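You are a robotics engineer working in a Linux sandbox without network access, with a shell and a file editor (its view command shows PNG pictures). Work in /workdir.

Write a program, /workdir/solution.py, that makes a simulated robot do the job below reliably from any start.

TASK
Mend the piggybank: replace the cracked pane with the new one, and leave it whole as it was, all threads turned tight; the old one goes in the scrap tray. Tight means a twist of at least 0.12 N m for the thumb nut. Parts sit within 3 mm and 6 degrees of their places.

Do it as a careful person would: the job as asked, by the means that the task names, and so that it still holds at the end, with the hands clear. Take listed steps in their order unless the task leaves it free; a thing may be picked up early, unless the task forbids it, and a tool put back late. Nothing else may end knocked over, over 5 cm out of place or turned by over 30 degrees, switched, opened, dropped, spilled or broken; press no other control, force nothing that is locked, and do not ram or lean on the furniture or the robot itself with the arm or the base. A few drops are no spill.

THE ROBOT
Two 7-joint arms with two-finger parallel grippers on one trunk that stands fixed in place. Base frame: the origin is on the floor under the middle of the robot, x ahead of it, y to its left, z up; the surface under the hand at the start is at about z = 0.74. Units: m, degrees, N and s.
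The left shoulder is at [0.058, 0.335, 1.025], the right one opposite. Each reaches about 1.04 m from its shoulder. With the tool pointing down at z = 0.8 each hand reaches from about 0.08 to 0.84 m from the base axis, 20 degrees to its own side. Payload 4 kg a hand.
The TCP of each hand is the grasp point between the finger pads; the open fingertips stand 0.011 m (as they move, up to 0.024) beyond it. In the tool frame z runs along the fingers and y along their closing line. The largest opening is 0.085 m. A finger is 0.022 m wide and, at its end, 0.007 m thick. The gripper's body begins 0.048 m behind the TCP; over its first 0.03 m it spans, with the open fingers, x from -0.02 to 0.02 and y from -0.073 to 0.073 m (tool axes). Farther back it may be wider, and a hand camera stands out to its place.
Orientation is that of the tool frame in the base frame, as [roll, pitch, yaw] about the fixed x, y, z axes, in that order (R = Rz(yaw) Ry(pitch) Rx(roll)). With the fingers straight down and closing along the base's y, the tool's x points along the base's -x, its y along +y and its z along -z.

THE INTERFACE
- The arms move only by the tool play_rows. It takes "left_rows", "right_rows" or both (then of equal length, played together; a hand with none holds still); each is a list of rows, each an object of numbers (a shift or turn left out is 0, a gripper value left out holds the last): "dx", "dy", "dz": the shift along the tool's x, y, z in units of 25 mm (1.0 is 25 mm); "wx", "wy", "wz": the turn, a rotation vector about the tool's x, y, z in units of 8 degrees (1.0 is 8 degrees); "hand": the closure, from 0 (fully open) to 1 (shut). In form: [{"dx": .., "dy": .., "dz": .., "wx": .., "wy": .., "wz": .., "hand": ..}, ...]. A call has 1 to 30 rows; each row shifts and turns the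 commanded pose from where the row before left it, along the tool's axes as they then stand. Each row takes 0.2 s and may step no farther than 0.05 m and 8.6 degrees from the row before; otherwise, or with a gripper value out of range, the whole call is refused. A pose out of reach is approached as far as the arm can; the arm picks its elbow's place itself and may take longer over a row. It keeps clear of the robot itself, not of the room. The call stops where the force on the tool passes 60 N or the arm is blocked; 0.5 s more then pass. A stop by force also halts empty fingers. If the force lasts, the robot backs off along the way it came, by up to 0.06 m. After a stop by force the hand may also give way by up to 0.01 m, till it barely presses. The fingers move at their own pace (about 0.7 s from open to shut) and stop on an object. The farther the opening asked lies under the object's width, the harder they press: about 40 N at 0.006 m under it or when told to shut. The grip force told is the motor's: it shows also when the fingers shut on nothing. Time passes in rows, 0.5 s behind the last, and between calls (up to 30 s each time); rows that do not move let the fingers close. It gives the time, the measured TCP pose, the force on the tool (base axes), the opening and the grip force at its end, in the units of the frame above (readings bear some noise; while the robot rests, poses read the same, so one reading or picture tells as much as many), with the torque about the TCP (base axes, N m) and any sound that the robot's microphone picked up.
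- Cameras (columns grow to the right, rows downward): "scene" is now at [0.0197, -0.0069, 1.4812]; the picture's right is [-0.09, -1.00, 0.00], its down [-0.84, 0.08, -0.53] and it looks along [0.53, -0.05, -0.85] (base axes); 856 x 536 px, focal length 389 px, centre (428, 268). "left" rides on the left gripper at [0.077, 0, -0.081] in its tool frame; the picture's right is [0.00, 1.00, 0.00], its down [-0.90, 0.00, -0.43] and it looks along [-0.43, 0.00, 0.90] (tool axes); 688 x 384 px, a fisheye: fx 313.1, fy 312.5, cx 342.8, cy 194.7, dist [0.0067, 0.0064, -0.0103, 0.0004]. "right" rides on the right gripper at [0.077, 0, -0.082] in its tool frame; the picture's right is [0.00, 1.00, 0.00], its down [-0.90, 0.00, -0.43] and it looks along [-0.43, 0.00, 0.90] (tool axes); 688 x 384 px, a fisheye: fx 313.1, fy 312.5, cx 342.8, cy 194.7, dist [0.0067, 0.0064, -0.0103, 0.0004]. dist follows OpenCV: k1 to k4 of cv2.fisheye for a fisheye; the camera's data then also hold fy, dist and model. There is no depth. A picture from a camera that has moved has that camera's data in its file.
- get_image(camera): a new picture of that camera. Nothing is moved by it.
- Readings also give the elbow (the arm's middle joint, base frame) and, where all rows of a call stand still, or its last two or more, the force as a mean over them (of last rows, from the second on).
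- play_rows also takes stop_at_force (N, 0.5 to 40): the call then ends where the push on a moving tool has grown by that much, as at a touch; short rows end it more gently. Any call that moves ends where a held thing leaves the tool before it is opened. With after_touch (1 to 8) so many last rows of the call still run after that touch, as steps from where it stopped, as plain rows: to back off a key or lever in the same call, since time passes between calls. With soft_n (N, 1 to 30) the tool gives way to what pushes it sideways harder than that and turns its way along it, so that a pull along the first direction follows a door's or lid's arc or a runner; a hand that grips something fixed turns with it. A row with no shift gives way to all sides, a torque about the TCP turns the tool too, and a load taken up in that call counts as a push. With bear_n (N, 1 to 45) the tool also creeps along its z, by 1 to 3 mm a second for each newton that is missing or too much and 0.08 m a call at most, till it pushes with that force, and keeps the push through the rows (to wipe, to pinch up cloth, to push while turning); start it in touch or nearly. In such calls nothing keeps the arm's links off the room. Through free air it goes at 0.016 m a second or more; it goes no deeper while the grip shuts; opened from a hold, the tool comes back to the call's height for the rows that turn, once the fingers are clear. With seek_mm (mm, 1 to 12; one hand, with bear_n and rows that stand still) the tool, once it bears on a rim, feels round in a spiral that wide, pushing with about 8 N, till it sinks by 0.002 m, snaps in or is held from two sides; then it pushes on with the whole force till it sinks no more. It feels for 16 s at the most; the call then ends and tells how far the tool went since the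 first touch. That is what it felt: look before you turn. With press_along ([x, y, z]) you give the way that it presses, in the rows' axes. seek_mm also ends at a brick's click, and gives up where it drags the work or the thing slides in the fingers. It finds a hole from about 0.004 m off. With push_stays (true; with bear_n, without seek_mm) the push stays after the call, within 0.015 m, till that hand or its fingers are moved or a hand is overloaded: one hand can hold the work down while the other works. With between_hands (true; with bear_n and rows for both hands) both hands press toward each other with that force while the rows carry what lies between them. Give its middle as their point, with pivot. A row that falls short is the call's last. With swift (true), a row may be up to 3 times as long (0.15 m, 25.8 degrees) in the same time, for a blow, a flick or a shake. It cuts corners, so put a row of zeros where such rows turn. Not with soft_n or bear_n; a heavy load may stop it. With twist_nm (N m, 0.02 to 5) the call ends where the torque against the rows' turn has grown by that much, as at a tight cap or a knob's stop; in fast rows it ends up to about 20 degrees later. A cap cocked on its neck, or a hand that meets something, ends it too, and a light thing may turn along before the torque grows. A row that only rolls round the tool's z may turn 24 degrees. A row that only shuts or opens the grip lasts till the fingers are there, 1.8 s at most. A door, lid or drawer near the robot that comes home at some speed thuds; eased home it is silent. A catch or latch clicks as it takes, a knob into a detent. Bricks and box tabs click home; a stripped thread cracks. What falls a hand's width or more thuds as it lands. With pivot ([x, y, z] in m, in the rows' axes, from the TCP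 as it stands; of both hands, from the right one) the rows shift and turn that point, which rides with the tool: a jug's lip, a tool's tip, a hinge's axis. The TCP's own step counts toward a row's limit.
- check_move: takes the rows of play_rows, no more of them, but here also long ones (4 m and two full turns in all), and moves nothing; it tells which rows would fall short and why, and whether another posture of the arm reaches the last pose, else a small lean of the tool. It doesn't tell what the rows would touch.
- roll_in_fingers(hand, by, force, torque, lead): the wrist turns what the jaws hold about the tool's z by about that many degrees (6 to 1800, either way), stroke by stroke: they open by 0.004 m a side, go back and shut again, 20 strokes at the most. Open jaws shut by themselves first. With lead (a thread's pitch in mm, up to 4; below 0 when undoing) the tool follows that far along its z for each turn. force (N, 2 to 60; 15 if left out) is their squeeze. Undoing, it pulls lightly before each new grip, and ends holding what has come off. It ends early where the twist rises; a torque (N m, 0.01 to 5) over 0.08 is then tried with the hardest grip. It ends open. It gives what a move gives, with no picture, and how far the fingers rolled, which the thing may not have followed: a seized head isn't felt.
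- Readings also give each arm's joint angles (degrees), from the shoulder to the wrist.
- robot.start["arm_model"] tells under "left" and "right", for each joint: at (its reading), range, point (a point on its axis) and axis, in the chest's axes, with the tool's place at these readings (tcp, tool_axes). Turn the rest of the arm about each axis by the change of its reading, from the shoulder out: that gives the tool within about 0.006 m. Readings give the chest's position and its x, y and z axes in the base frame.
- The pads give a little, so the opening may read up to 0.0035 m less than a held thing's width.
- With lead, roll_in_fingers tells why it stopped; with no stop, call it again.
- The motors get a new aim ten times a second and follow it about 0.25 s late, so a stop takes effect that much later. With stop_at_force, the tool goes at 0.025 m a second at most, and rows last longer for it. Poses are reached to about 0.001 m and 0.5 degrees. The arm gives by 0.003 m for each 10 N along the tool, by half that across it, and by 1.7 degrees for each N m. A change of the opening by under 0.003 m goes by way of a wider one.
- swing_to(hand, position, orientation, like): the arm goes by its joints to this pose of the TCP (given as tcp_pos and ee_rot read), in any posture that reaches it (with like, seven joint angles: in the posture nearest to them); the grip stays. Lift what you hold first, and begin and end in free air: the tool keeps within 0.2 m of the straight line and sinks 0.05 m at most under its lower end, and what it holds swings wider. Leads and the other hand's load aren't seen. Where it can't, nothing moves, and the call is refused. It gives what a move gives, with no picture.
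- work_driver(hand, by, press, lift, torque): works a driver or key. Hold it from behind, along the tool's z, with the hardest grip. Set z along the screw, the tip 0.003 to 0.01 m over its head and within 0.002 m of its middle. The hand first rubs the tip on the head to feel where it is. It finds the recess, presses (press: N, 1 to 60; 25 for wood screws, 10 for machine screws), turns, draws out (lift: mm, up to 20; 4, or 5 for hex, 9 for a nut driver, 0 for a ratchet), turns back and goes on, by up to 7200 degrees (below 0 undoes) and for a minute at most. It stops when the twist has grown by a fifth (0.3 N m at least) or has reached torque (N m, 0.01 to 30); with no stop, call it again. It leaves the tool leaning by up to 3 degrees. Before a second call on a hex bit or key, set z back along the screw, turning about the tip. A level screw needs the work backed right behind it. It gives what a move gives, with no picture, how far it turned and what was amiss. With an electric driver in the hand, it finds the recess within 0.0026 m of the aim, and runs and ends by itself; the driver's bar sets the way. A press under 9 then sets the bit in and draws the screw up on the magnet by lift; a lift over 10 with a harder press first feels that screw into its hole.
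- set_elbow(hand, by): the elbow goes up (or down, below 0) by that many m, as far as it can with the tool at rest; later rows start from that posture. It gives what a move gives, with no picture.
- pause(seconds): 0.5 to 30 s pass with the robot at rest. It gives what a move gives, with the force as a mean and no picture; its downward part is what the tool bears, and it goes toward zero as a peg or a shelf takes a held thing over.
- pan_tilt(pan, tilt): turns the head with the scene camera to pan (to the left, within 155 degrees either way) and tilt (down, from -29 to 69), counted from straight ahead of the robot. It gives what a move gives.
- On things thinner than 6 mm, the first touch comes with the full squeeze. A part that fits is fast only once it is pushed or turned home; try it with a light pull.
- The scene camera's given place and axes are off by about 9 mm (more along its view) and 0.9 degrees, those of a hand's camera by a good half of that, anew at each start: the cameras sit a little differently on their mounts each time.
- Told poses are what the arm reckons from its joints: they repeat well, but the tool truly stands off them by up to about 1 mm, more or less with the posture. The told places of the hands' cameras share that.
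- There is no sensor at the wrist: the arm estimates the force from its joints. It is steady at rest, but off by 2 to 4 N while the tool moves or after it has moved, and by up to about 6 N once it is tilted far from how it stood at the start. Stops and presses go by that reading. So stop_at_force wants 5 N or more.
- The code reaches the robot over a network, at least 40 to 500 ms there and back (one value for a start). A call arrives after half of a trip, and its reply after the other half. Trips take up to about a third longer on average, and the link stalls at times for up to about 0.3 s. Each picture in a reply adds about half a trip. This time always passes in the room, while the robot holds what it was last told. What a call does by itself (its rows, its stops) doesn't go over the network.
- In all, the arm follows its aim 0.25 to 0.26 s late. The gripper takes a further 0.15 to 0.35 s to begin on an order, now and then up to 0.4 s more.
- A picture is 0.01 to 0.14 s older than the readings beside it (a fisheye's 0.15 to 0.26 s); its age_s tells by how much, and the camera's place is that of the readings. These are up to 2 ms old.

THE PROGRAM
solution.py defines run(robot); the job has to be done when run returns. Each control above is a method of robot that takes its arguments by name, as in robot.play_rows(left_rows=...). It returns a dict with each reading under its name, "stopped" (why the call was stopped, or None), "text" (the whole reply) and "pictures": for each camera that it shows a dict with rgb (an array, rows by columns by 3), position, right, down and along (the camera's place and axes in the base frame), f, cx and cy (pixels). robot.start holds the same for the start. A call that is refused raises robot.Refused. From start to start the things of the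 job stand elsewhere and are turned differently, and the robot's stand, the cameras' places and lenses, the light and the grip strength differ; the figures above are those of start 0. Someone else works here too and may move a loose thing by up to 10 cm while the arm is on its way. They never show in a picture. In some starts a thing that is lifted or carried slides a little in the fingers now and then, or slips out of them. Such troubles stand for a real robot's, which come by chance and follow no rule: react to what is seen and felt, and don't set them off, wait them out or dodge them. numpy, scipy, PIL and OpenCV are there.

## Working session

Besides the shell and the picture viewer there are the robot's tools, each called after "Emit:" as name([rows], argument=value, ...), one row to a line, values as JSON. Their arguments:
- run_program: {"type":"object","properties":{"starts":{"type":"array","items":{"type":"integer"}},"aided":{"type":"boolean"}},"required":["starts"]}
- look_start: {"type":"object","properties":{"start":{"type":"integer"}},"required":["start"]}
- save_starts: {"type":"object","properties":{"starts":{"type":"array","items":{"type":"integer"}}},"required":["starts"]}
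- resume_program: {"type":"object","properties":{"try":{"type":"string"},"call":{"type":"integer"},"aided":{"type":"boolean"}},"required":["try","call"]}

Start 0 reads:
clock: 0.0
left_tcp_pos: [0.4984, 0.2172, 1.0131]
left_ee_rot: [179.8, 0.2, 179.9]
left_force: [0.0, 0.0, 0.0]
left_ft_torque: [0.0, 0.0, 0.0]
left_finger_gap: 0.0851
left_grip_force: 0.1
left_joint angles: [-18.7, 30.4, -53.7, 85.0, 25.0, 77.1, 143.3]
left_elbow: [0.2551, 0.4051, 1.3901]
right_tcp_pos: [0.5197, -0.2597, 1.0296]
right_ee_rot: [180.0, 0.0, 180.0]
right_force: [0.0, 0.0, 0.0]
right_ft_torque: [0.0, 0.0, 0.0]
right_finger_gap: 0.0851
right_grip_force: 0.1
right_joint angles: [-29.0, 38.4, -70.1, 80.0, 35.8, 85.8, 140.8]
right_elbow: [0.28, -0.463, 1.3579]
chest position: [-0.0001, 0.0001, 1.0249]
chest axes: [[1.0, 0.0004, 0.0], [-0.0004, 1.0, 0.0], [0.0, 0.0, 1.0]]
head pan, tilt: [-5.2, 57.7]
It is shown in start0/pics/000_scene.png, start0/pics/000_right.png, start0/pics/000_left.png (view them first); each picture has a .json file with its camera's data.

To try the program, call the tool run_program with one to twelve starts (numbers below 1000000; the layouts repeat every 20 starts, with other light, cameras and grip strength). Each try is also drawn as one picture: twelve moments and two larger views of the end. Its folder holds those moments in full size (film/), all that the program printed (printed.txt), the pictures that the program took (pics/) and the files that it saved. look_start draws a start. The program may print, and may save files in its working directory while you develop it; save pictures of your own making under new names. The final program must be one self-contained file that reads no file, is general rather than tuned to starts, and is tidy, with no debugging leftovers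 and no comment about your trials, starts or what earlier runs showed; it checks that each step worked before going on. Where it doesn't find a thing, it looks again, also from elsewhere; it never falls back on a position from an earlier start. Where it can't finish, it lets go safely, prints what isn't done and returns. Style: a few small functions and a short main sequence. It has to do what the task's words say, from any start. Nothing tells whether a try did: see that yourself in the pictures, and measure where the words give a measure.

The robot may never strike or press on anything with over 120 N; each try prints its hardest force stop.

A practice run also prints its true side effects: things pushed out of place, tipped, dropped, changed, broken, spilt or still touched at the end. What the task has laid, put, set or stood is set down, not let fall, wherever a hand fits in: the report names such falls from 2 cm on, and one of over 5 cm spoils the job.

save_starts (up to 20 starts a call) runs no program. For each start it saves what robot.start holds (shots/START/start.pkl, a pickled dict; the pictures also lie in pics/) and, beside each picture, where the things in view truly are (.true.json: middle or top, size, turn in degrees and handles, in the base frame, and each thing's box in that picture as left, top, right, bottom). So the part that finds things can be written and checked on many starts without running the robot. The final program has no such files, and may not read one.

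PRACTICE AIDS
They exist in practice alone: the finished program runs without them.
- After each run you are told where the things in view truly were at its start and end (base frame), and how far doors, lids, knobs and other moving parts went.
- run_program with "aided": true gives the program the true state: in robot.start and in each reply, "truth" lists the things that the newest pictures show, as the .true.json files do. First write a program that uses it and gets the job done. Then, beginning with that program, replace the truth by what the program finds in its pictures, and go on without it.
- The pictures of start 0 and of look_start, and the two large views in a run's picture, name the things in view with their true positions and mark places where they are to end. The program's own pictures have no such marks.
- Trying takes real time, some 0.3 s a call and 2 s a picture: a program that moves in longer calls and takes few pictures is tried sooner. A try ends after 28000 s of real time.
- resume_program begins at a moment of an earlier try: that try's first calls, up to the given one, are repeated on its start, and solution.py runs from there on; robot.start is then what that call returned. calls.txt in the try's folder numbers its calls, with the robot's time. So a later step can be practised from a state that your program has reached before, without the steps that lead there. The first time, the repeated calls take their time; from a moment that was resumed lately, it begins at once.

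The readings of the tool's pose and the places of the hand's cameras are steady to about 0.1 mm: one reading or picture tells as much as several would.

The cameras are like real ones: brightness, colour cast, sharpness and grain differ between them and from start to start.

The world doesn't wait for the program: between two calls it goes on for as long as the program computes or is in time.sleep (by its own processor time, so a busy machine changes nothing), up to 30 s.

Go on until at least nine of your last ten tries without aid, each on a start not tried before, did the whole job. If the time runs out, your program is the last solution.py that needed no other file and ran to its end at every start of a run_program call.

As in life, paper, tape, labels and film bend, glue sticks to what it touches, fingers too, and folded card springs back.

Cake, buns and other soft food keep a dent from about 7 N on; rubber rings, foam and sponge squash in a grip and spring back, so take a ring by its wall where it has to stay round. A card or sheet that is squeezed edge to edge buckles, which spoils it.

```bash
cd /workdir && ls -laR . | head -50 && cat start0/pics/*.json; nproc; free -g; python3 -c "import cv2, scipy, numpy, sys; print(cv2.__version__, scipy.__version__, numpy.__version__, sys.version)"
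```

```text
.:
total 16
drwxr-xr-x  4 agent agent 4096 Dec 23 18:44 .
drwxr-xr-x 22 root  root  4096 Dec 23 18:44 ..
drwxr-xr-x  2 agent agent 4096 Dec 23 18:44 pics
drwxr-xr-x  3 agent agent 4096 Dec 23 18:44 start0

./pics:
total 8
drwxr-xr-x 2 agent agent 4096 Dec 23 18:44 .
drwxr-xr-x 4 agent agent 4096 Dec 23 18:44 ..

./start0:
total 12
drwxr-xr-x 3 agent agent 4096 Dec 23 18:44 .
drwxr-xr-x 4 agent agent 4096 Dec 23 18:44 ..
drwxr-xr-x 2 agent agent 4096 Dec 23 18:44 pics

./start0/pics:
total 1260
drwxr-xr-x 2 agent agent   4096 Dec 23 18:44 .
drwxr-xr-x 3 agent agent   4096 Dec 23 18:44 ..
-rw-r--r-- 1 agent agent    266 Jan  1  1970 000_left.json
-rw-r--r-- 1 agent agent 331711 Jan  1  1970 000_left.png
-rw-r--r-- 1 agent agent    273 Jan  1  1970 000_right.json
-rw-r--r-- 1 agent agent 317788 Jan  1  1970 000_right.png
-rw-r--r-- 1 agent agent    200 Jan  1  1970 000_scene.json
-rw-r--r-- 1 agent agent 616497 Jan  1  1970 000_scene.png
{"position": [0.4219, 0.2164, 1.0938], "right": [-0.0, 1.0, 0.0023], "down": [0.901, -0.001, 0.4339], "along": [0.4339, 0.0021, -0.901], "f": 313.1, "cx": 342.8, "cy": 194.7, "fy": 312.5, "dist": [0.0067, 0.0064, -0.0103, 0.0004], "model": "fisheye", "age_s": 0.172}{"position": [0.4416, -0.2597, 1.1129], "right": [-0.0019, 1.0, -0.0006], "down": [0.9023, 0.0019, 0.4313], "along": [0.4313, 0.0002, -0.9023], "f": 313.1, "cx": 342.8, "cy": 194.7, "fy": 312.5, "dist": [0.0067, 0.0064, -0.0103, 0.0004], "model": "fisheye", "age_s": 0.209}{"position": [0.0197, -0.0069, 1.4812], "right": [-0.0906, -0.9959, 0.0], "down": [-0.8422, 0.0767, -0.5337], "along": [0.5315, -0.0484, -0.8457], "f": 389.0, "cx": 428.0, "cy": 268.0, "age_s": 0.039}2
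               total        used        free      shared  buff/cache   available
Mem:               3           0           3           0           0           3
Swap:              0           0           0
4.12.0 1.16.1 2.3.5 3.13.15 (main, Aug  5 2026, 12:25:43) [GCC 15.3.0]
```

View /workdir/start0/pics/000_scene.png

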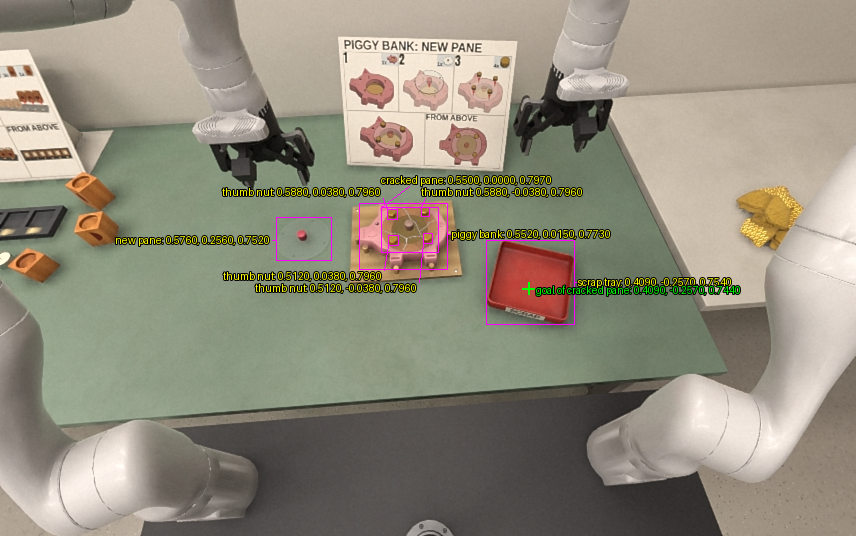

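View /workdir/start0/pics/000_right.png

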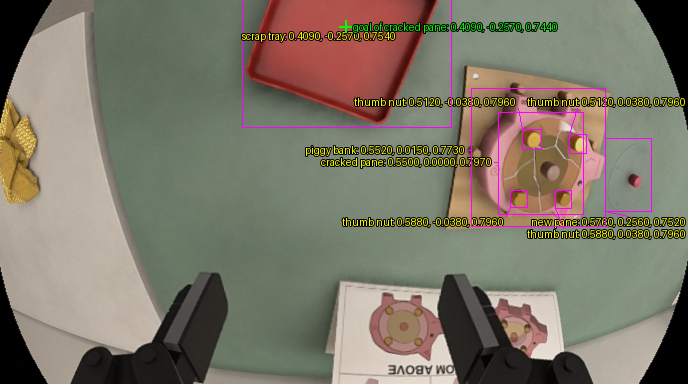

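View /workdir/start0/pics/000_left.png

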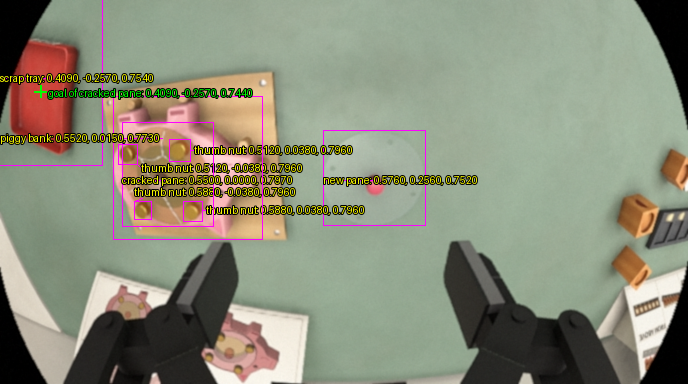

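Emit:
save_starts(starts=[0,1,2,3,4,5,6,7,8,9,10,11,12,13,14,15,16,17,18,19])

```text
shots/0: start.pkl, pics/000_scene.true.json, pics/000_right.true.json, pics/000_left.true.json
shots/1: start.pkl, pics/000_scene.true.json, pics/000_right.true.json, pics/000_left.true.json
shots/2: start.pkl, pics/000_scene.true.json, pics/000_right.true.json, pics/000_left.true.json
shots/3: start.pkl, pics/000_scene.true.json, pics/000_right.true.json, pics/000_left.true.json
shots/4: start.pkl, pics/000_scene.true.json, pics/000_right.true.json, pics/000_left.true.json
shots/5: start.pkl, pics/000_scene.true.json, pics/000_right.true.json, pics/000_left.true.json
shots/6: start.pkl, pics/000_scene.true.json, pics/000_right.true.json, pics/000_left.true.json
shots/7: start.pkl, pics/000_scene.true.json, pics/000_right.true.json, pics/000_left.true.json
shots/8: start.pkl, pics/000_scene.true.json, pics/000_right.true.json, pics/000_left.true.json
shots/9: start.pkl, pics/000_scene.true.json, pics/000_right.true.json, pics/000_left.true.json
shots/10: start.pkl, pics/000_scene.true.json, pics/000_right.true.json, pics/000_left.true.json
shots/11: start.pkl, pics/000_scene.true.json, pics/000_right.true.json, pics/000_left.true.json
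shots/12: start.pkl, pics/000_scene.true.json, pics/000_right.true.json, pics/000_left.true.json
shots/13: start.pkl, pics/000_scene.true.json, pics/000_right.true.json, pics/000_left.true.json
shots/14: start.pkl, pics/000_scene.true.json, pics/000_right.true.json, pics/000_left.true.json
shots/15: start.pkl, pics/000_scene.true.json, pics/000_right.true.json, pics/000_left.true.json
shots/16: start.pkl, pics/000_scene.true.json, pics/000_right.true.json, pics/000_left.true.json
shots/17: start.pkl, pics/000_scene.true.json, pics/000_right.true.json, pics/000_left.true.json
shots/18: start.pkl, pics/000_scene.true.json, pics/000_right.true.json, pics/000_left.true.json
shots/19: start.pkl, pics/000_scene.true.json, pics/000_right.true.json, pics/000_left.true.json
```

```bash
cd /workdir && ls shots/0 shots/0/pics && cat shots/0/pics/000_scene.true.json && python3 -c "
import pickle
s=pickle.load(open('shots/0/start.pkl','rb'))
for k,v in s.items():
    if k=='pictures':
        for c,p in v.items(): print(c,{a:(b.shape if hasattr(b,'shape') else b) for a,b in p.items()})
    else: print(k,repr(v))
"
```

```text
shots/0:
pics
start.pkl

shots/0/pics:
000_left.json
000_left.png
000_left.true.json
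000_right.json
000_right.png
000_right.true.json
000_scene.json
000_scene.png
000_scene.true.json
{"time_s": 0.0, "things": [{"name": "new pane", "centre": [0.576, 0.256, 0.752], "size": [0.128, 0.128, 0.024], "yaw": 116.0, "tilt": 0, "foot_top_z": [0.74, 0.764], "box": [276, 217, 331, 260]}, {"name": "thumb nut", "centre": [0.588, -0.038, 0.796], "size": [0.02, 0.02, 0.015], "yaw": -90.0, "tilt": 0, "foot_top_z": [0.789, 0.804], "box": [421, 207, 429, 216]}, {"name": "thumb nut", "centre": [0.588, 0.038, 0.796], "size": [0.02, 0.02, 0.015], "yaw": -90.0, "tilt": 0, "foot_top_z": [0.789, 0.804], "box": [387, 209, 397, 219]}, {"name": "thumb nut", "centre": [0.512, 0.038, 0.796], "size": [0.02, 0.02, 0.015], "yaw": -90.0, "tilt": 0, "foot_top_z": [0.789, 0.804], "box": [388, 235, 398, 245]}, {"name": "thumb nut", "centre": [0.512, -0.038, 0.796], "size": [0.02, 0.02, 0.015], "yaw": -90.0, "tilt": 0, "foot_top_z": [0.789, 0.804], "box": [423, 233, 432, 243]}, {"name": "cracked pane", "centre": [0.55, 0.0, 0.797], "size": [0.128, 0.128, 0.024], "yaw": -90.0, "tilt": 0, "foot_top_z": [0.785, 0.809], "box": [381, 207, 438, 252]}, {"name": "pig scrap", "top": [0.409, -0.257, 0.744], "size": [0.159, 0.159], "yaw": -111.0}, {"name": "scrap tray", "centre": [0.409, -0.257, 0.754], "size": [0.165, 0.165, 0.028], "yaw": -111.0, "tilt": 0, "foot_top_z": [0.74, 0.768], "box": [486, 240, 574, 324]}, {"name": "piggy bank", "centre": [0.552, 0.015, 0.773], "size": [0.203, 0.172, 0.048], "yaw": -90.0, "tilt": 0, "foot_top_z": [0.749, 0.797], "box": [359, 203, 447, 269]}]}stopped None
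text 'clock: 0.0\nleft_tcp_pos: [0.4984, 0.2172, 1.0131]\nleft_ee_rot: [179.8, 0.2, 179.9]\nleft_force: [0.0, 0.0, 0.0]\nleft_ft_torque: [0.0, 0.0, 0.0]\nleft_finger_gap: 0.0851\nleft_grip_force: 0.1\nleft_joint angles: [-18.7, 30.4, -53.7, 85.0, 25.0, 77.1, 143.3]\nleft_elbow: [0.2551, 0.4051, 1.3901]\nright_tcp_pos: [0.5197, -0.2597, 1.0296]\nright_ee_rot: [180.0, 0.0, 180.0]\nright_force: [0.0, 0.0, 0.0]\nright_ft_torque: [0.0, 0.0, 0.0]\nright_finger_gap: 0.0851\nright_grip_force: 0.1\nright_joint angles: [-29.0, 38.4, -70.1, 80.0, 35.8, 85.8, 140.8]\nright_elbow: [0.28, -0.463, 1.3579]\nchest position: [-0.0001, 0.0001, 1.0249]\nchest axes: [[1.0, 0.0004, 0.0], [-0.0004, 1.0, 0.0], [0.0, 0.0, 1.0]]\nhead pan, tilt: [-5.2, 57.7]'
clock 0.0
left_tcp_pos [0.4984, 0.2172, 1.0131]
left_ee_rot [179.8, 0.2, 179.9]
left_force [0.0, 0.0, 0.0]
left_ft_torque [0.0, 0.0, 0.0]
left_finger_gap 0.0851
left_grip_force 0.1
left_joint angles [-18.7, 30.4, -53.7, 85.0, 25.0, 77.1, 143.3]
left_elbow [0.2551, 0.4051, 1.3901]
right_tcp_pos [0.5197, -0.2597, 1.0296]
right_ee_rot [180.0, 0.0, 180.0]
right_force [0.0, 0.0, 0.0]
right_ft_torque [0.0, 0.0, 0.0]
right_finger_gap 0.0851
right_grip_force 0.1
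right_joint angles [-29.0, 38.4, -70.1, 80.0, 35.8, 85.8, 140.8]
right_elbow [0.28, -0.463, 1.3579]
chest position [-0.0001, 0.0001, 1.0249]
chest axes [[1.0, 0.0004, 0.0], [-0.0004, 1.0, 0.0], [0.0, 0.0, 1.0]]
head pan, tilt [-5.2, 57.7]
scene {'position': (3,), 'right': (3,), 'down': (3,), 'along': (3,), 'f': 389.0, 'cx': 428.0, 'cy': 268.0, 'age_s': 0.039, 'rgb': (536, 856, 3)}
right {'position': (3,), 'right': (3,), 'down': (3,), 'along': (3,), 'f': 313.1, 'cx': 342.8, 'cy': 194.7, 'fy': 312.5, 'dist': (4,), 'model': 'fisheye', 'age_s': 0.209, 'rgb': (384, 688, 3)}
left {'position': (3,), 'right': (3,), 'down': (3,), 'along': (3,), 'f': 313.1, 'cx': 342.8, 'cy': 194.7, 'fy': 312.5, 'dist': (4,), 'model': 'fisheye', 'age_s': 0.172, 'rgb': (384, 688, 3)}
arm_model {'left': {'at': [-18.71, 30.43, -53.69, 84.96, 25.03, 77.08, 143.31], 'range': [[-175.0, 175.0], [-126.0, 126.0], [-175.0, 175.0], [2.0, 145.0], [-175.0, 175.0], [-117.0, 117.0], [-175.0, 175.0]], 'point': [[0.06, 0.33, -0.1284], [0.0583, 0.3351, 0.0], [0.1572, 0.3753, 0.1814], [0.2551, 0.4045, 0.3654], [0.415, 0.278, 0.3215], [0.4976, 0.2161, 0.2979], [0.4981, 0.2165, 0.1304]], 'axis': [[0.0, 0.0, -1.0], [-0.3208, 0.9472, 0.0], [0.4798, 0.1625, 0.8622], [0.4682, 0.7837, -0.4082], [0.7813, -0.5829, -0.2231], [0.5988, 0.8009, 0.0047], [0.0033, 0.0034, -1.0]], 'slides': [False, False, False, False, False, False, False], 'tcp': [0.4986, 0.217, -0.0116], 'tool_axes': [[-1.0, 0.0018, -0.0033], [0.0018, 1.0, 0.0034], [0.0033, 0.0034, -1.0]]}, 'right': {'at': [-29.02, 38.4, -70.12, 80.04, 35.84, 85.8, 140.8], 'range': [[-175.0, 175.0], [-126.0, 126.0], [-175.0, 175.0], [2.0, 145.0], [-175.0, 175.0], [-117.0, 117.0], [-175.0, 175.0]], 'point': [[0.06, -0.33, -0.1284], [0.0574, -0.3347, 0.0], [0.1686, -0.4037, 0.1649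], [0.2798, -0.4629, 0.3335], [0.4378, -0.3273, 0.3221], [0.5196, -0.2604, 0.3144], [0.5195, -0.2602, 0.147]], 'axis': [[0.0, 0.0, 1.0], [0.4852, 0.8744, 0.0], [-0.5432, 0.3014, -0.7837], [-0.4794, 0.6549, 0.5842], [-0.7729, -0.6304, 0.0725], [-0.6321, 0.7749, 0.0002], [-0.0005, -0.0007, 1.0]], 'slides': [False, False, False, False, False, False, False], 'tcp': [0.5196, -0.2601, 0.0049], 'tool_axes': [[-1.0, 0.0, -0.0005], [0.0, 1.0, 0.0007], [0.0005, 0.0007, -1.0]]}}
```

```bash
cd /workdir && mkdir -p view && python3 -c "
import cv2, numpy as np
ims=[cv2.imread(f'shots/{i}/pics/000_scene.png') for i in range(20)]
for k in range(5):
    g=np.vstack([np.hstack(ims[4*k:4*k+2]),np.hstack(ims[4*k+2:4*k+4])])
    cv2.imwrite(f'view/sc{k}.png',g)
im=ims[0]
cv2.imwrite('view/card.png',cv2.resize(im[30:290,260:590],None,fx=4,fy=4,interpolation=cv2.INTER_CUBIC))
"
```

```text
(no output)
```

View /workdir/view/card.png

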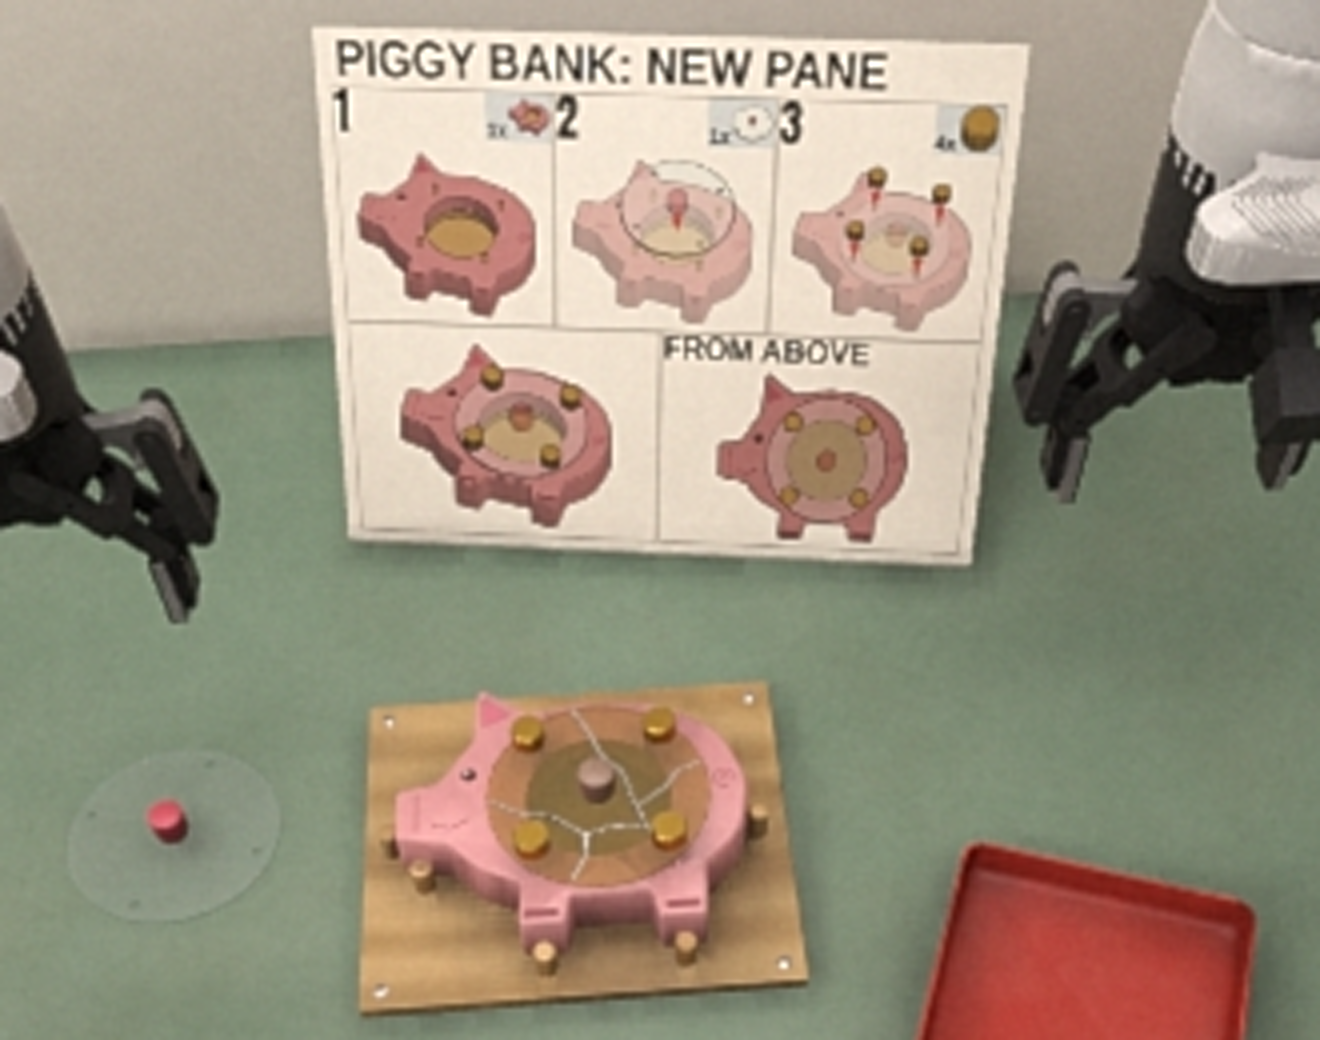

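View /workdir/view/sc0.png

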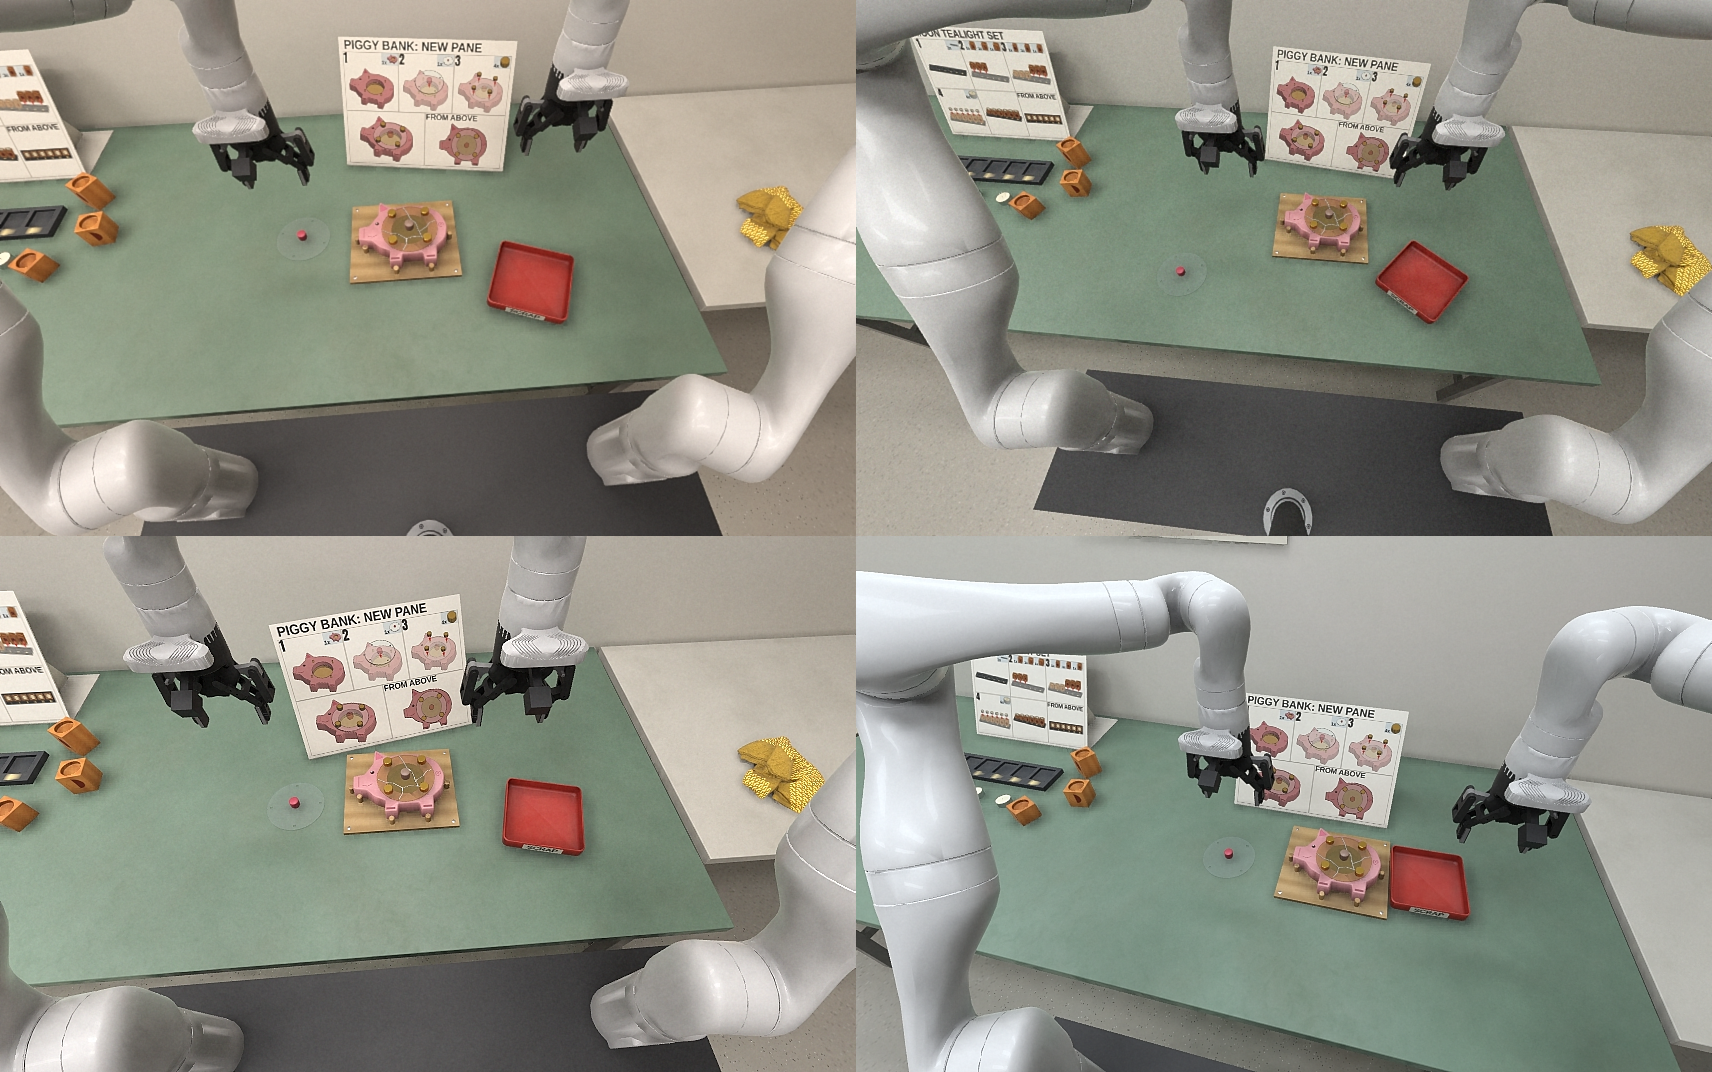

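```bash
cd /workdir && python3 -c "
import json,pickle
for i in range(20):
    s=pickle.load(open(f'shots/{i}/start.pkl','rb'))
    print('==',i,s['left_tcp_pos'],s['right_tcp_pos'],s['head pan, tilt'], s['chest position'])
    t=json.load(open(f'shots/{i}/pics/000_scene.true.json'))['things']
    n=0
    for x in t:
        if x['name']=='pig scrap': continue
        if x['name']=='thumb nut':
            n+=1
            if n>1: continue
        print('   ',x['name'],x.get('centre',x.get('top')),x['size'],x['yaw'],x.get('foot_top_z'))
    print('    nuts',n)
"

```

```text
== 0 [0.4984, 0.2172, 1.0131] [0.5197, -0.2597, 1.0296] [-5.2, 57.7] [-0.0001, 0.0001, 1.0249]
    new pane [0.576, 0.256, 0.752] [0.128, 0.128, 0.024] 116.0 [0.74, 0.764]
    thumb nut [0.588, -0.038, 0.796] [0.02, 0.02, 0.015] -90.0 [0.789, 0.804]
    cracked pane [0.55, 0.0, 0.797] [0.128, 0.128, 0.024] -90.0 [0.785, 0.809]
    scrap tray [0.409, -0.257, 0.754] [0.165, 0.165, 0.028] -111.0 [0.74, 0.768]
    piggy bank [0.552, 0.015, 0.773] [0.203, 0.172, 0.048] -90.0 [0.749, 0.797]
    nuts 4
== 1 [0.5173, 0.1686, 1.0156] [0.5042, -0.2042, 1.0268] [6.0, 59.2] [-0.0001, 0.0, 1.025]
    new pane [0.418, 0.315, 0.752] [0.128, 0.128, 0.024] 76.0 [0.74, 0.764]
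    thumb nut [0.638, -0.088, 0.796] [0.02, 0.02, 0.015] -90.0 [0.789, 0.804]
    cracked pane [0.6, -0.05, 0.797] [0.128, 0.128, 0.024] -90.0 [0.785, 0.809]
    scrap tray [0.447, -0.286, 0.754] [0.165, 0.165, 0.028] -129.0 [0.74, 0.768]
    piggy bank [0.602, -0.035, 0.773] [0.203, 0.172, 0.048] -90.0 [0.749, 0.797]
    nuts 4
== 2 [0.4802, 0.2552, 1.0552] [0.4314, -0.1593, 1.0751] [-4.4, 56.4] [0.0001, -0.0, 1.0248]
    new pane [0.524, 0.25, 0.752] [0.128, 0.128, 0.024] -42.0 [0.74, 0.764]
    thumb nut [0.588, -0.038, 0.796] [0.02, 0.02, 0.015] -90.0 [0.789, 0.804]
    cracked pane [0.55, 0.0, 0.797] [0.128, 0.128, 0.024] -90.0 [0.785, 0.809]
    scrap tray [0.448, -0.291, 0.754] [0.165, 0.165, 0.028] -104.0 [0.74, 0.768]
    piggy bank [0.552, 0.015, 0.773] [0.203, 0.172, 0.048] -90.0 [0.749, 0.797]
    leaflet [0.794, 0.047, 0.873] [0.42, 0.193, 0.265] -78.0 [0.74, 1.005]
    nuts 4
== 3 [0.5002, 0.2128, 1.0336] [0.4953, -0.2241, 1.0324] [13.3, 44.8] [0.0, -0.0, 1.0249]
    new pane [0.577, 0.275, 0.752] [0.128, 0.128, 0.024] -85.0 [0.74, 0.764]
    thumb nut [0.638, -0.038, 0.796] [0.02, 0.02, 0.015] -90.0 [0.789, 0.804]
    cracked pane [0.6, 0.0, 0.797] [0.128, 0.128, 0.024] -90.0 [0.785, 0.809]
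    scrap tray [0.604, -0.195, 0.754] [0.165, 0.165, 0.028] -89.0 [0.74, 0.768]
    piggy bank [0.602, 0.015, 0.773] [0.203, 0.172, 0.048] -90.0 [0.749, 0.797]
    leaflet [0.854, 0.111, 0.873] [0.42, 0.193, 0.265] -90.0 [0.74, 1.005]
    nuts 4
== 4 [0.5261, 0.3409, 1.0183] [0.4474, -0.1062, 1.0869] [2.1, 51.7] [-0.0001, -0.0001, 1.0249]
    new pane [0.628, 0.351, 0.752] [0.128, 0.128, 0.024] -2.0 [0.74, 0.764]
    thumb nut [0.638, 0.062, 0.796] [0.02, 0.02, 0.015] -90.0 [0.789, 0.804]
    cracked pane [0.6, 0.1, 0.797] [0.128, 0.128, 0.024] -90.0 [0.785, 0.809]
    piggy bank [0.602, 0.115, 0.773] [0.203, 0.172, 0.048] -90.0 [0.749, 0.797]
    scrap tray [0.619, -0.166, 0.754] [0.165, 0.165, 0.028] -60.0 [0.74, 0.768]
    nuts 4
== 5 [0.4482, 0.1045, 1.0748] [0.421, -0.3445, 1.0964] [-15.2, 53.2] [-0.0, -0.0002, 1.025]
    new pane [0.516, 0.111, 0.752] [0.128, 0.128, 0.024] -105.0 [0.74, 0.764]
    thumb nut [0.638, -0.138, 0.796] [0.02, 0.02, 0.015] -90.0 [0.789, 0.804]
    cracked pane [0.6, -0.1, 0.797] [0.128, 0.128, 0.024] -90.0 [0.785, 0.809]
    piggy bank [0.602, -0.085, 0.773] [0.203, 0.172, 0.048] -90.0 [0.749, 0.797]
    scrap tray [0.58, -0.449, 0.754] [0.165, 0.165, 0.028] -86.0 [0.74, 0.768]
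    nuts 4
== 6 [0.5128, 0.18, 1.0257] [0.4936, -0.2284, 1.0516] [-2.6, 58.6] [-0.0001, 0.0, 1.025]
    new pane [0.452, 0.272, 0.752] [0.128, 0.128, 0.024] -42.0 [0.74, 0.764]
    thumb nut [0.588, -0.088, 0.796] [0.02, 0.02, 0.015] -90.0 [0.789, 0.804]
    cracked pane [0.55, -0.05, 0.797] [0.128, 0.128, 0.024] -90.0 [0.785, 0.809]
    scrap tray [0.456, -0.337, 0.754] [0.165, 0.165, 0.028] -89.0 [0.74, 0.768]
    piggy bank [0.552, -0.035, 0.773] [0.203, 0.172, 0.048] -90.0 [0.749, 0.797]
    nuts 4
== 7 [0.5046, 0.2001, 1.0331] [0.5049, -0.2007, 1.0128] [-4.9, 55.3] [-0.0, 0.0001, 1.0248]
    new pane [0.621, 0.326, 0.752] [0.128, 0.128, 0.024] -133.0 [0.74, 0.764]
    thumb nut [0.638, -0.088, 0.796] [0.02, 0.02, 0.015] -90.0 [0.789, 0.804]
    cracked pane [0.6, -0.05, 0.797] [0.128, 0.128, 0.024] -90.0 [0.785, 0.809]
    piggy bank [0.602, -0.035, 0.773] [0.203, 0.172, 0.048] -90.0 [0.749, 0.797]
    scrap tray [0.465, -0.368, 0.754] [0.165, 0.165, 0.028] -114.0 [0.74, 0.768]
    nuts 4
== 8 [0.3956, 0.2348, 1.1034] [0.4465, -0.1102, 1.1059] [1.9, 52.1] [0.0, 0.0, 1.0248]
    new pane [0.571, 0.286, 0.752] [0.128, 0.128, 0.024] 0.0 [0.74, 0.764]
    thumb nut [0.638, 0.012, 0.796] [0.02, 0.02, 0.015] -90.0 [0.789, 0.804]
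    cracked pane [0.6, 0.05, 0.797] [0.128, 0.128, 0.024] -90.0 [0.785, 0.809]
    scrap tray [0.585, -0.245, 0.754] [0.165, 0.165, 0.028] -80.0 [0.74, 0.768]
    piggy bank [0.602, 0.065, 0.773] [0.203, 0.172, 0.048] -90.0 [0.749, 0.797]
    nuts 4
== 9 [0.4942, 0.2259, 1.0485] [0.426, -0.1736, 1.0982] [4.7, 55.2] [-0.0001, -0.0002, 1.0248]
    new pane [0.471, 0.284, 0.752] [0.128, 0.128, 0.024] 83.0 [0.74, 0.764]
    thumb nut [0.638, 0.012, 0.796] [0.02, 0.02, 0.015] -90.0 [0.789, 0.804]
    cracked pane [0.6, 0.05, 0.797] [0.128, 0.128, 0.024] -90.0 [0.785, 0.809]
    piggy bank [0.602, 0.065, 0.773] [0.203, 0.172, 0.048] -90.0 [0.749, 0.797]
    scrap tray [0.537, -0.24, 0.754] [0.165, 0.165, 0.028] -55.0 [0.74, 0.768]
    nuts 4
== 10 [0.4456, 0.1133, 1.0673] [0.4703, -0.273, 1.0238] [-6.6, 53.1] [-0.0001, 0.0001, 1.025]
    new pane [0.532, 0.187, 0.752] [0.128, 0.128, 0.024] 108.0 [0.74, 0.764]
    thumb nut [0.638, -0.088, 0.796] [0.02, 0.02, 0.015] -90.0 [0.789, 0.804]
    cracked pane [0.6, -0.05, 0.797] [0.128, 0.128, 0.024] -90.0 [0.785, 0.809]
    scrap tray [0.62, -0.348, 0.754] [0.165, 0.165, 0.028] -91.0 [0.74, 0.768]
    piggy bank [0.602, -0.035, 0.773] [0.203, 0.172, 0.048] -90.0 [0.749, 0.797]
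    leaflet [0.822, 0.076, 0.873] [0.42, 0.193, 0.265] -85.0 [0.74, 1.005]
    nuts 4
== 11 [0.5, 0.2134, 1.0202] [0.4993, -0.2154, 0.9989] [-2.1, 54.4] [-0.0, 0.0001, 1.0247]
    new pane [0.521, 0.272, 0.752] [0.128, 0.128, 0.024] 137.0 [0.74, 0.764]
    thumb nut [0.638, -0.038, 0.796] [0.02, 0.02, 0.015] -90.0 [0.789, 0.804]
    cracked pane [0.6, 0.0, 0.797] [0.128, 0.128, 0.024] -90.0 [0.785, 0.809]
    scrap tray [0.524, -0.286, 0.754] [0.165, 0.165, 0.028] -87.0 [0.74, 0.768]
    piggy bank [0.602, 0.015, 0.773] [0.203, 0.172, 0.048] -90.0 [0.749, 0.797]
    nuts 4
== 12 [0.4932, 0.2983, 1.0846] [0.4391, -0.1346, 1.0604] [6.8, 52.8] [0.0002, -0.0001, 1.0247]
    new pane [0.561, 0.278, 0.752] [0.128, 0.128, 0.024] -39.0 [0.74, 0.764]
    thumb nut [0.638, 0.012, 0.796] [0.02, 0.02, 0.015] -90.0 [0.789, 0.804]
    cracked pane [0.6, 0.05, 0.797] [0.128, 0.128, 0.024] -90.0 [0.785, 0.809]
    scrap tray [0.62, -0.255, 0.754] [0.165, 0.165, 0.028] -100.0 [0.74, 0.768]
    piggy bank [0.602, 0.065, 0.773] [0.203, 0.172, 0.048] -90.0 [0.749, 0.797]
    nuts 4
== 13 [0.4216, 0.1839, 1.0897] [0.4831, -0.249, 1.0738] [3.5, 60.8] [0.0, 0.0, 1.0245]
    new pane [0.309, 0.272, 0.752] [0.128, 0.128, 0.024] 38.0 [0.74, 0.764]
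    thumb nut [0.588, -0.038, 0.796] [0.02, 0.02, 0.015] -90.0 [0.789, 0.804]
    cracked pane [0.55, 0.0, 0.797] [0.128, 0.128, 0.024] -90.0 [0.785, 0.809]
    scrap tray [0.453, -0.251, 0.754] [0.165, 0.165, 0.028] -86.0 [0.74, 0.768]
    piggy bank [0.552, 0.015, 0.773] [0.203, 0.172, 0.048] -90.0 [0.749, 0.797]
    nuts 4
== 14 [0.4305, 0.1612, 1.0652] [0.505, -0.2009, 1.0507] [0.0, 55.9] [-0.0001, 0.0001, 1.0247]
    new pane [0.525, 0.276, 0.752] [0.128, 0.128, 0.024] -2.0 [0.74, 0.764]
    thumb nut [0.638, -0.088, 0.796] [0.02, 0.02, 0.015] -90.0 [0.789, 0.804]
    cracked pane [0.6, -0.05, 0.797] [0.128, 0.128, 0.024] -90.0 [0.785, 0.809]
    scrap tray [0.481, -0.262, 0.754] [0.165, 0.165, 0.028] -112.0 [0.74, 0.768]
    piggy bank [0.602, -0.035, 0.773] [0.203, 0.172, 0.048] -90.0 [0.749, 0.797]
    leaflet [0.872, -0.146, 0.873] [0.42, 0.193, 0.265] -110.0 [0.74, 1.005]
    nuts 4
== 15 [0.4718, 0.2695, 1.0554] [0.5036, -0.2034, 1.0266] [1.5, 59.2] [0.0001, -0.0001, 1.0247]
    new pane [0.616, 0.31, 0.752] [0.128, 0.128, 0.024] 50.0 [0.74, 0.764]
    thumb nut [0.638, 0.012, 0.796] [0.02, 0.02, 0.015] -90.0 [0.789, 0.804]
    cracked pane [0.6, 0.05, 0.797] [0.128, 0.128, 0.024] -90.0 [0.785, 0.809]
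    scrap tray [0.547, -0.274, 0.754] [0.165, 0.165, 0.028] -70.0 [0.74, 0.768]
    piggy bank [0.602, 0.065, 0.773] [0.203, 0.172, 0.048] -90.0 [0.749, 0.797]
    nuts 4
== 16 [0.4745, 0.2643, 1.0756] [0.4986, -0.2159, 1.0403] [0.9, 54.4] [-0.0001, -0.0001, 1.0249]
    new pane [0.476, 0.319, 0.752] [0.128, 0.128, 0.024] -16.0 [0.74, 0.764]
    thumb nut [0.638, 0.012, 0.796] [0.02, 0.02, 0.015] -90.0 [0.789, 0.804]
    cracked pane [0.6, 0.05, 0.797] [0.128, 0.128, 0.024] -90.0 [0.785, 0.809]
    scrap tray [0.639, -0.285, 0.754] [0.165, 0.165, 0.028] -121.0 [0.74, 0.768]
    piggy bank [0.602, 0.065, 0.773] [0.203, 0.172, 0.048] -90.0 [0.749, 0.797]
    nuts 4
== 17 [0.4073, 0.2139, 1.0903] [0.5064, -0.1956, 1.0362] [8.4, 57.7] [0.0001, 0.0001, 1.0248]
    new pane [0.5, 0.235, 0.752] [0.128, 0.128, 0.024] 139.0 [0.74, 0.764]
    thumb nut [0.588, -0.038, 0.796] [0.02, 0.02, 0.015] -90.0 [0.789, 0.804]
    cracked pane [0.55, 0.0, 0.797] [0.128, 0.128, 0.024] -90.0 [0.785, 0.809]
    scrap tray [0.47, -0.203, 0.754] [0.165, 0.165, 0.028] -92.0 [0.74, 0.768]
    piggy bank [0.552, 0.015, 0.773] [0.203, 0.172, 0.048] -90.0 [0.749, 0.797]
    leaflet [0.863, -0.025, 0.873] [0.42, 0.193, 0.265] -97.0 [0.74, 1.005]
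    nuts 4
== 18 [0.53, 0.1237, 1.01] [0.3979, -0.2306, 1.1005] [-7.1, 52.5] [-0.0001, -0.0, 1.0247]
    new pane [0.561, 0.219, 0.752] [0.128, 0.128, 0.024] -104.0 [0.74, 0.764]
    thumb nut [0.688, -0.088, 0.796] [0.02, 0.02, 0.015] -90.0 [0.789, 0.804]
    cracked pane [0.65, -0.05, 0.797] [0.128, 0.128, 0.024] -90.0 [0.785, 0.809]
    piggy bank [0.652, -0.035, 0.773] [0.203, 0.172, 0.048] -90.0 [0.749, 0.797]
    scrap tray [0.549, -0.378, 0.754] [0.165, 0.165, 0.028] -115.0 [0.74, 0.768]
    nuts 4
== 19 [0.4248, 0.1761, 1.0771] [0.4817, -0.2519, 1.0219] [-5.5, 56.4] [-0.0001, 0.0, 1.0249]
    new pane [0.565, 0.176, 0.752] [0.128, 0.128, 0.024] -69.0 [0.74, 0.764]
    thumb nut [0.588, -0.088, 0.796] [0.02, 0.02, 0.015] -90.0 [0.789, 0.804]
    cracked pane [0.55, -0.05, 0.797] [0.128, 0.128, 0.024] -90.0 [0.785, 0.809]
    scrap tray [0.481, -0.354, 0.754] [0.165, 0.165, 0.028] -116.0 [0.74, 0.768]
    piggy bank [0.552, -0.035, 0.773] [0.203, 0.172, 0.048] -90.0 [0.749, 0.797]
    nuts 4
```

```bash
cd /workdir && python3 -c "
import cv2, numpy as np
ims=[cv2.imread(f'shots/{i}/pics/000_scene.png') for i in range(20)]
ims=[cv2.resize(i,None,fx=0.55,fy=0.55,interpolation=cv2.INTER_AREA) for i in ims[4:]]
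g=np.vstack([np.hstack(ims[4*k:4*k+4]) for k in range(4)])
cv2.imwrite('view/all.png',g)
"

```

```text
(no output)
```

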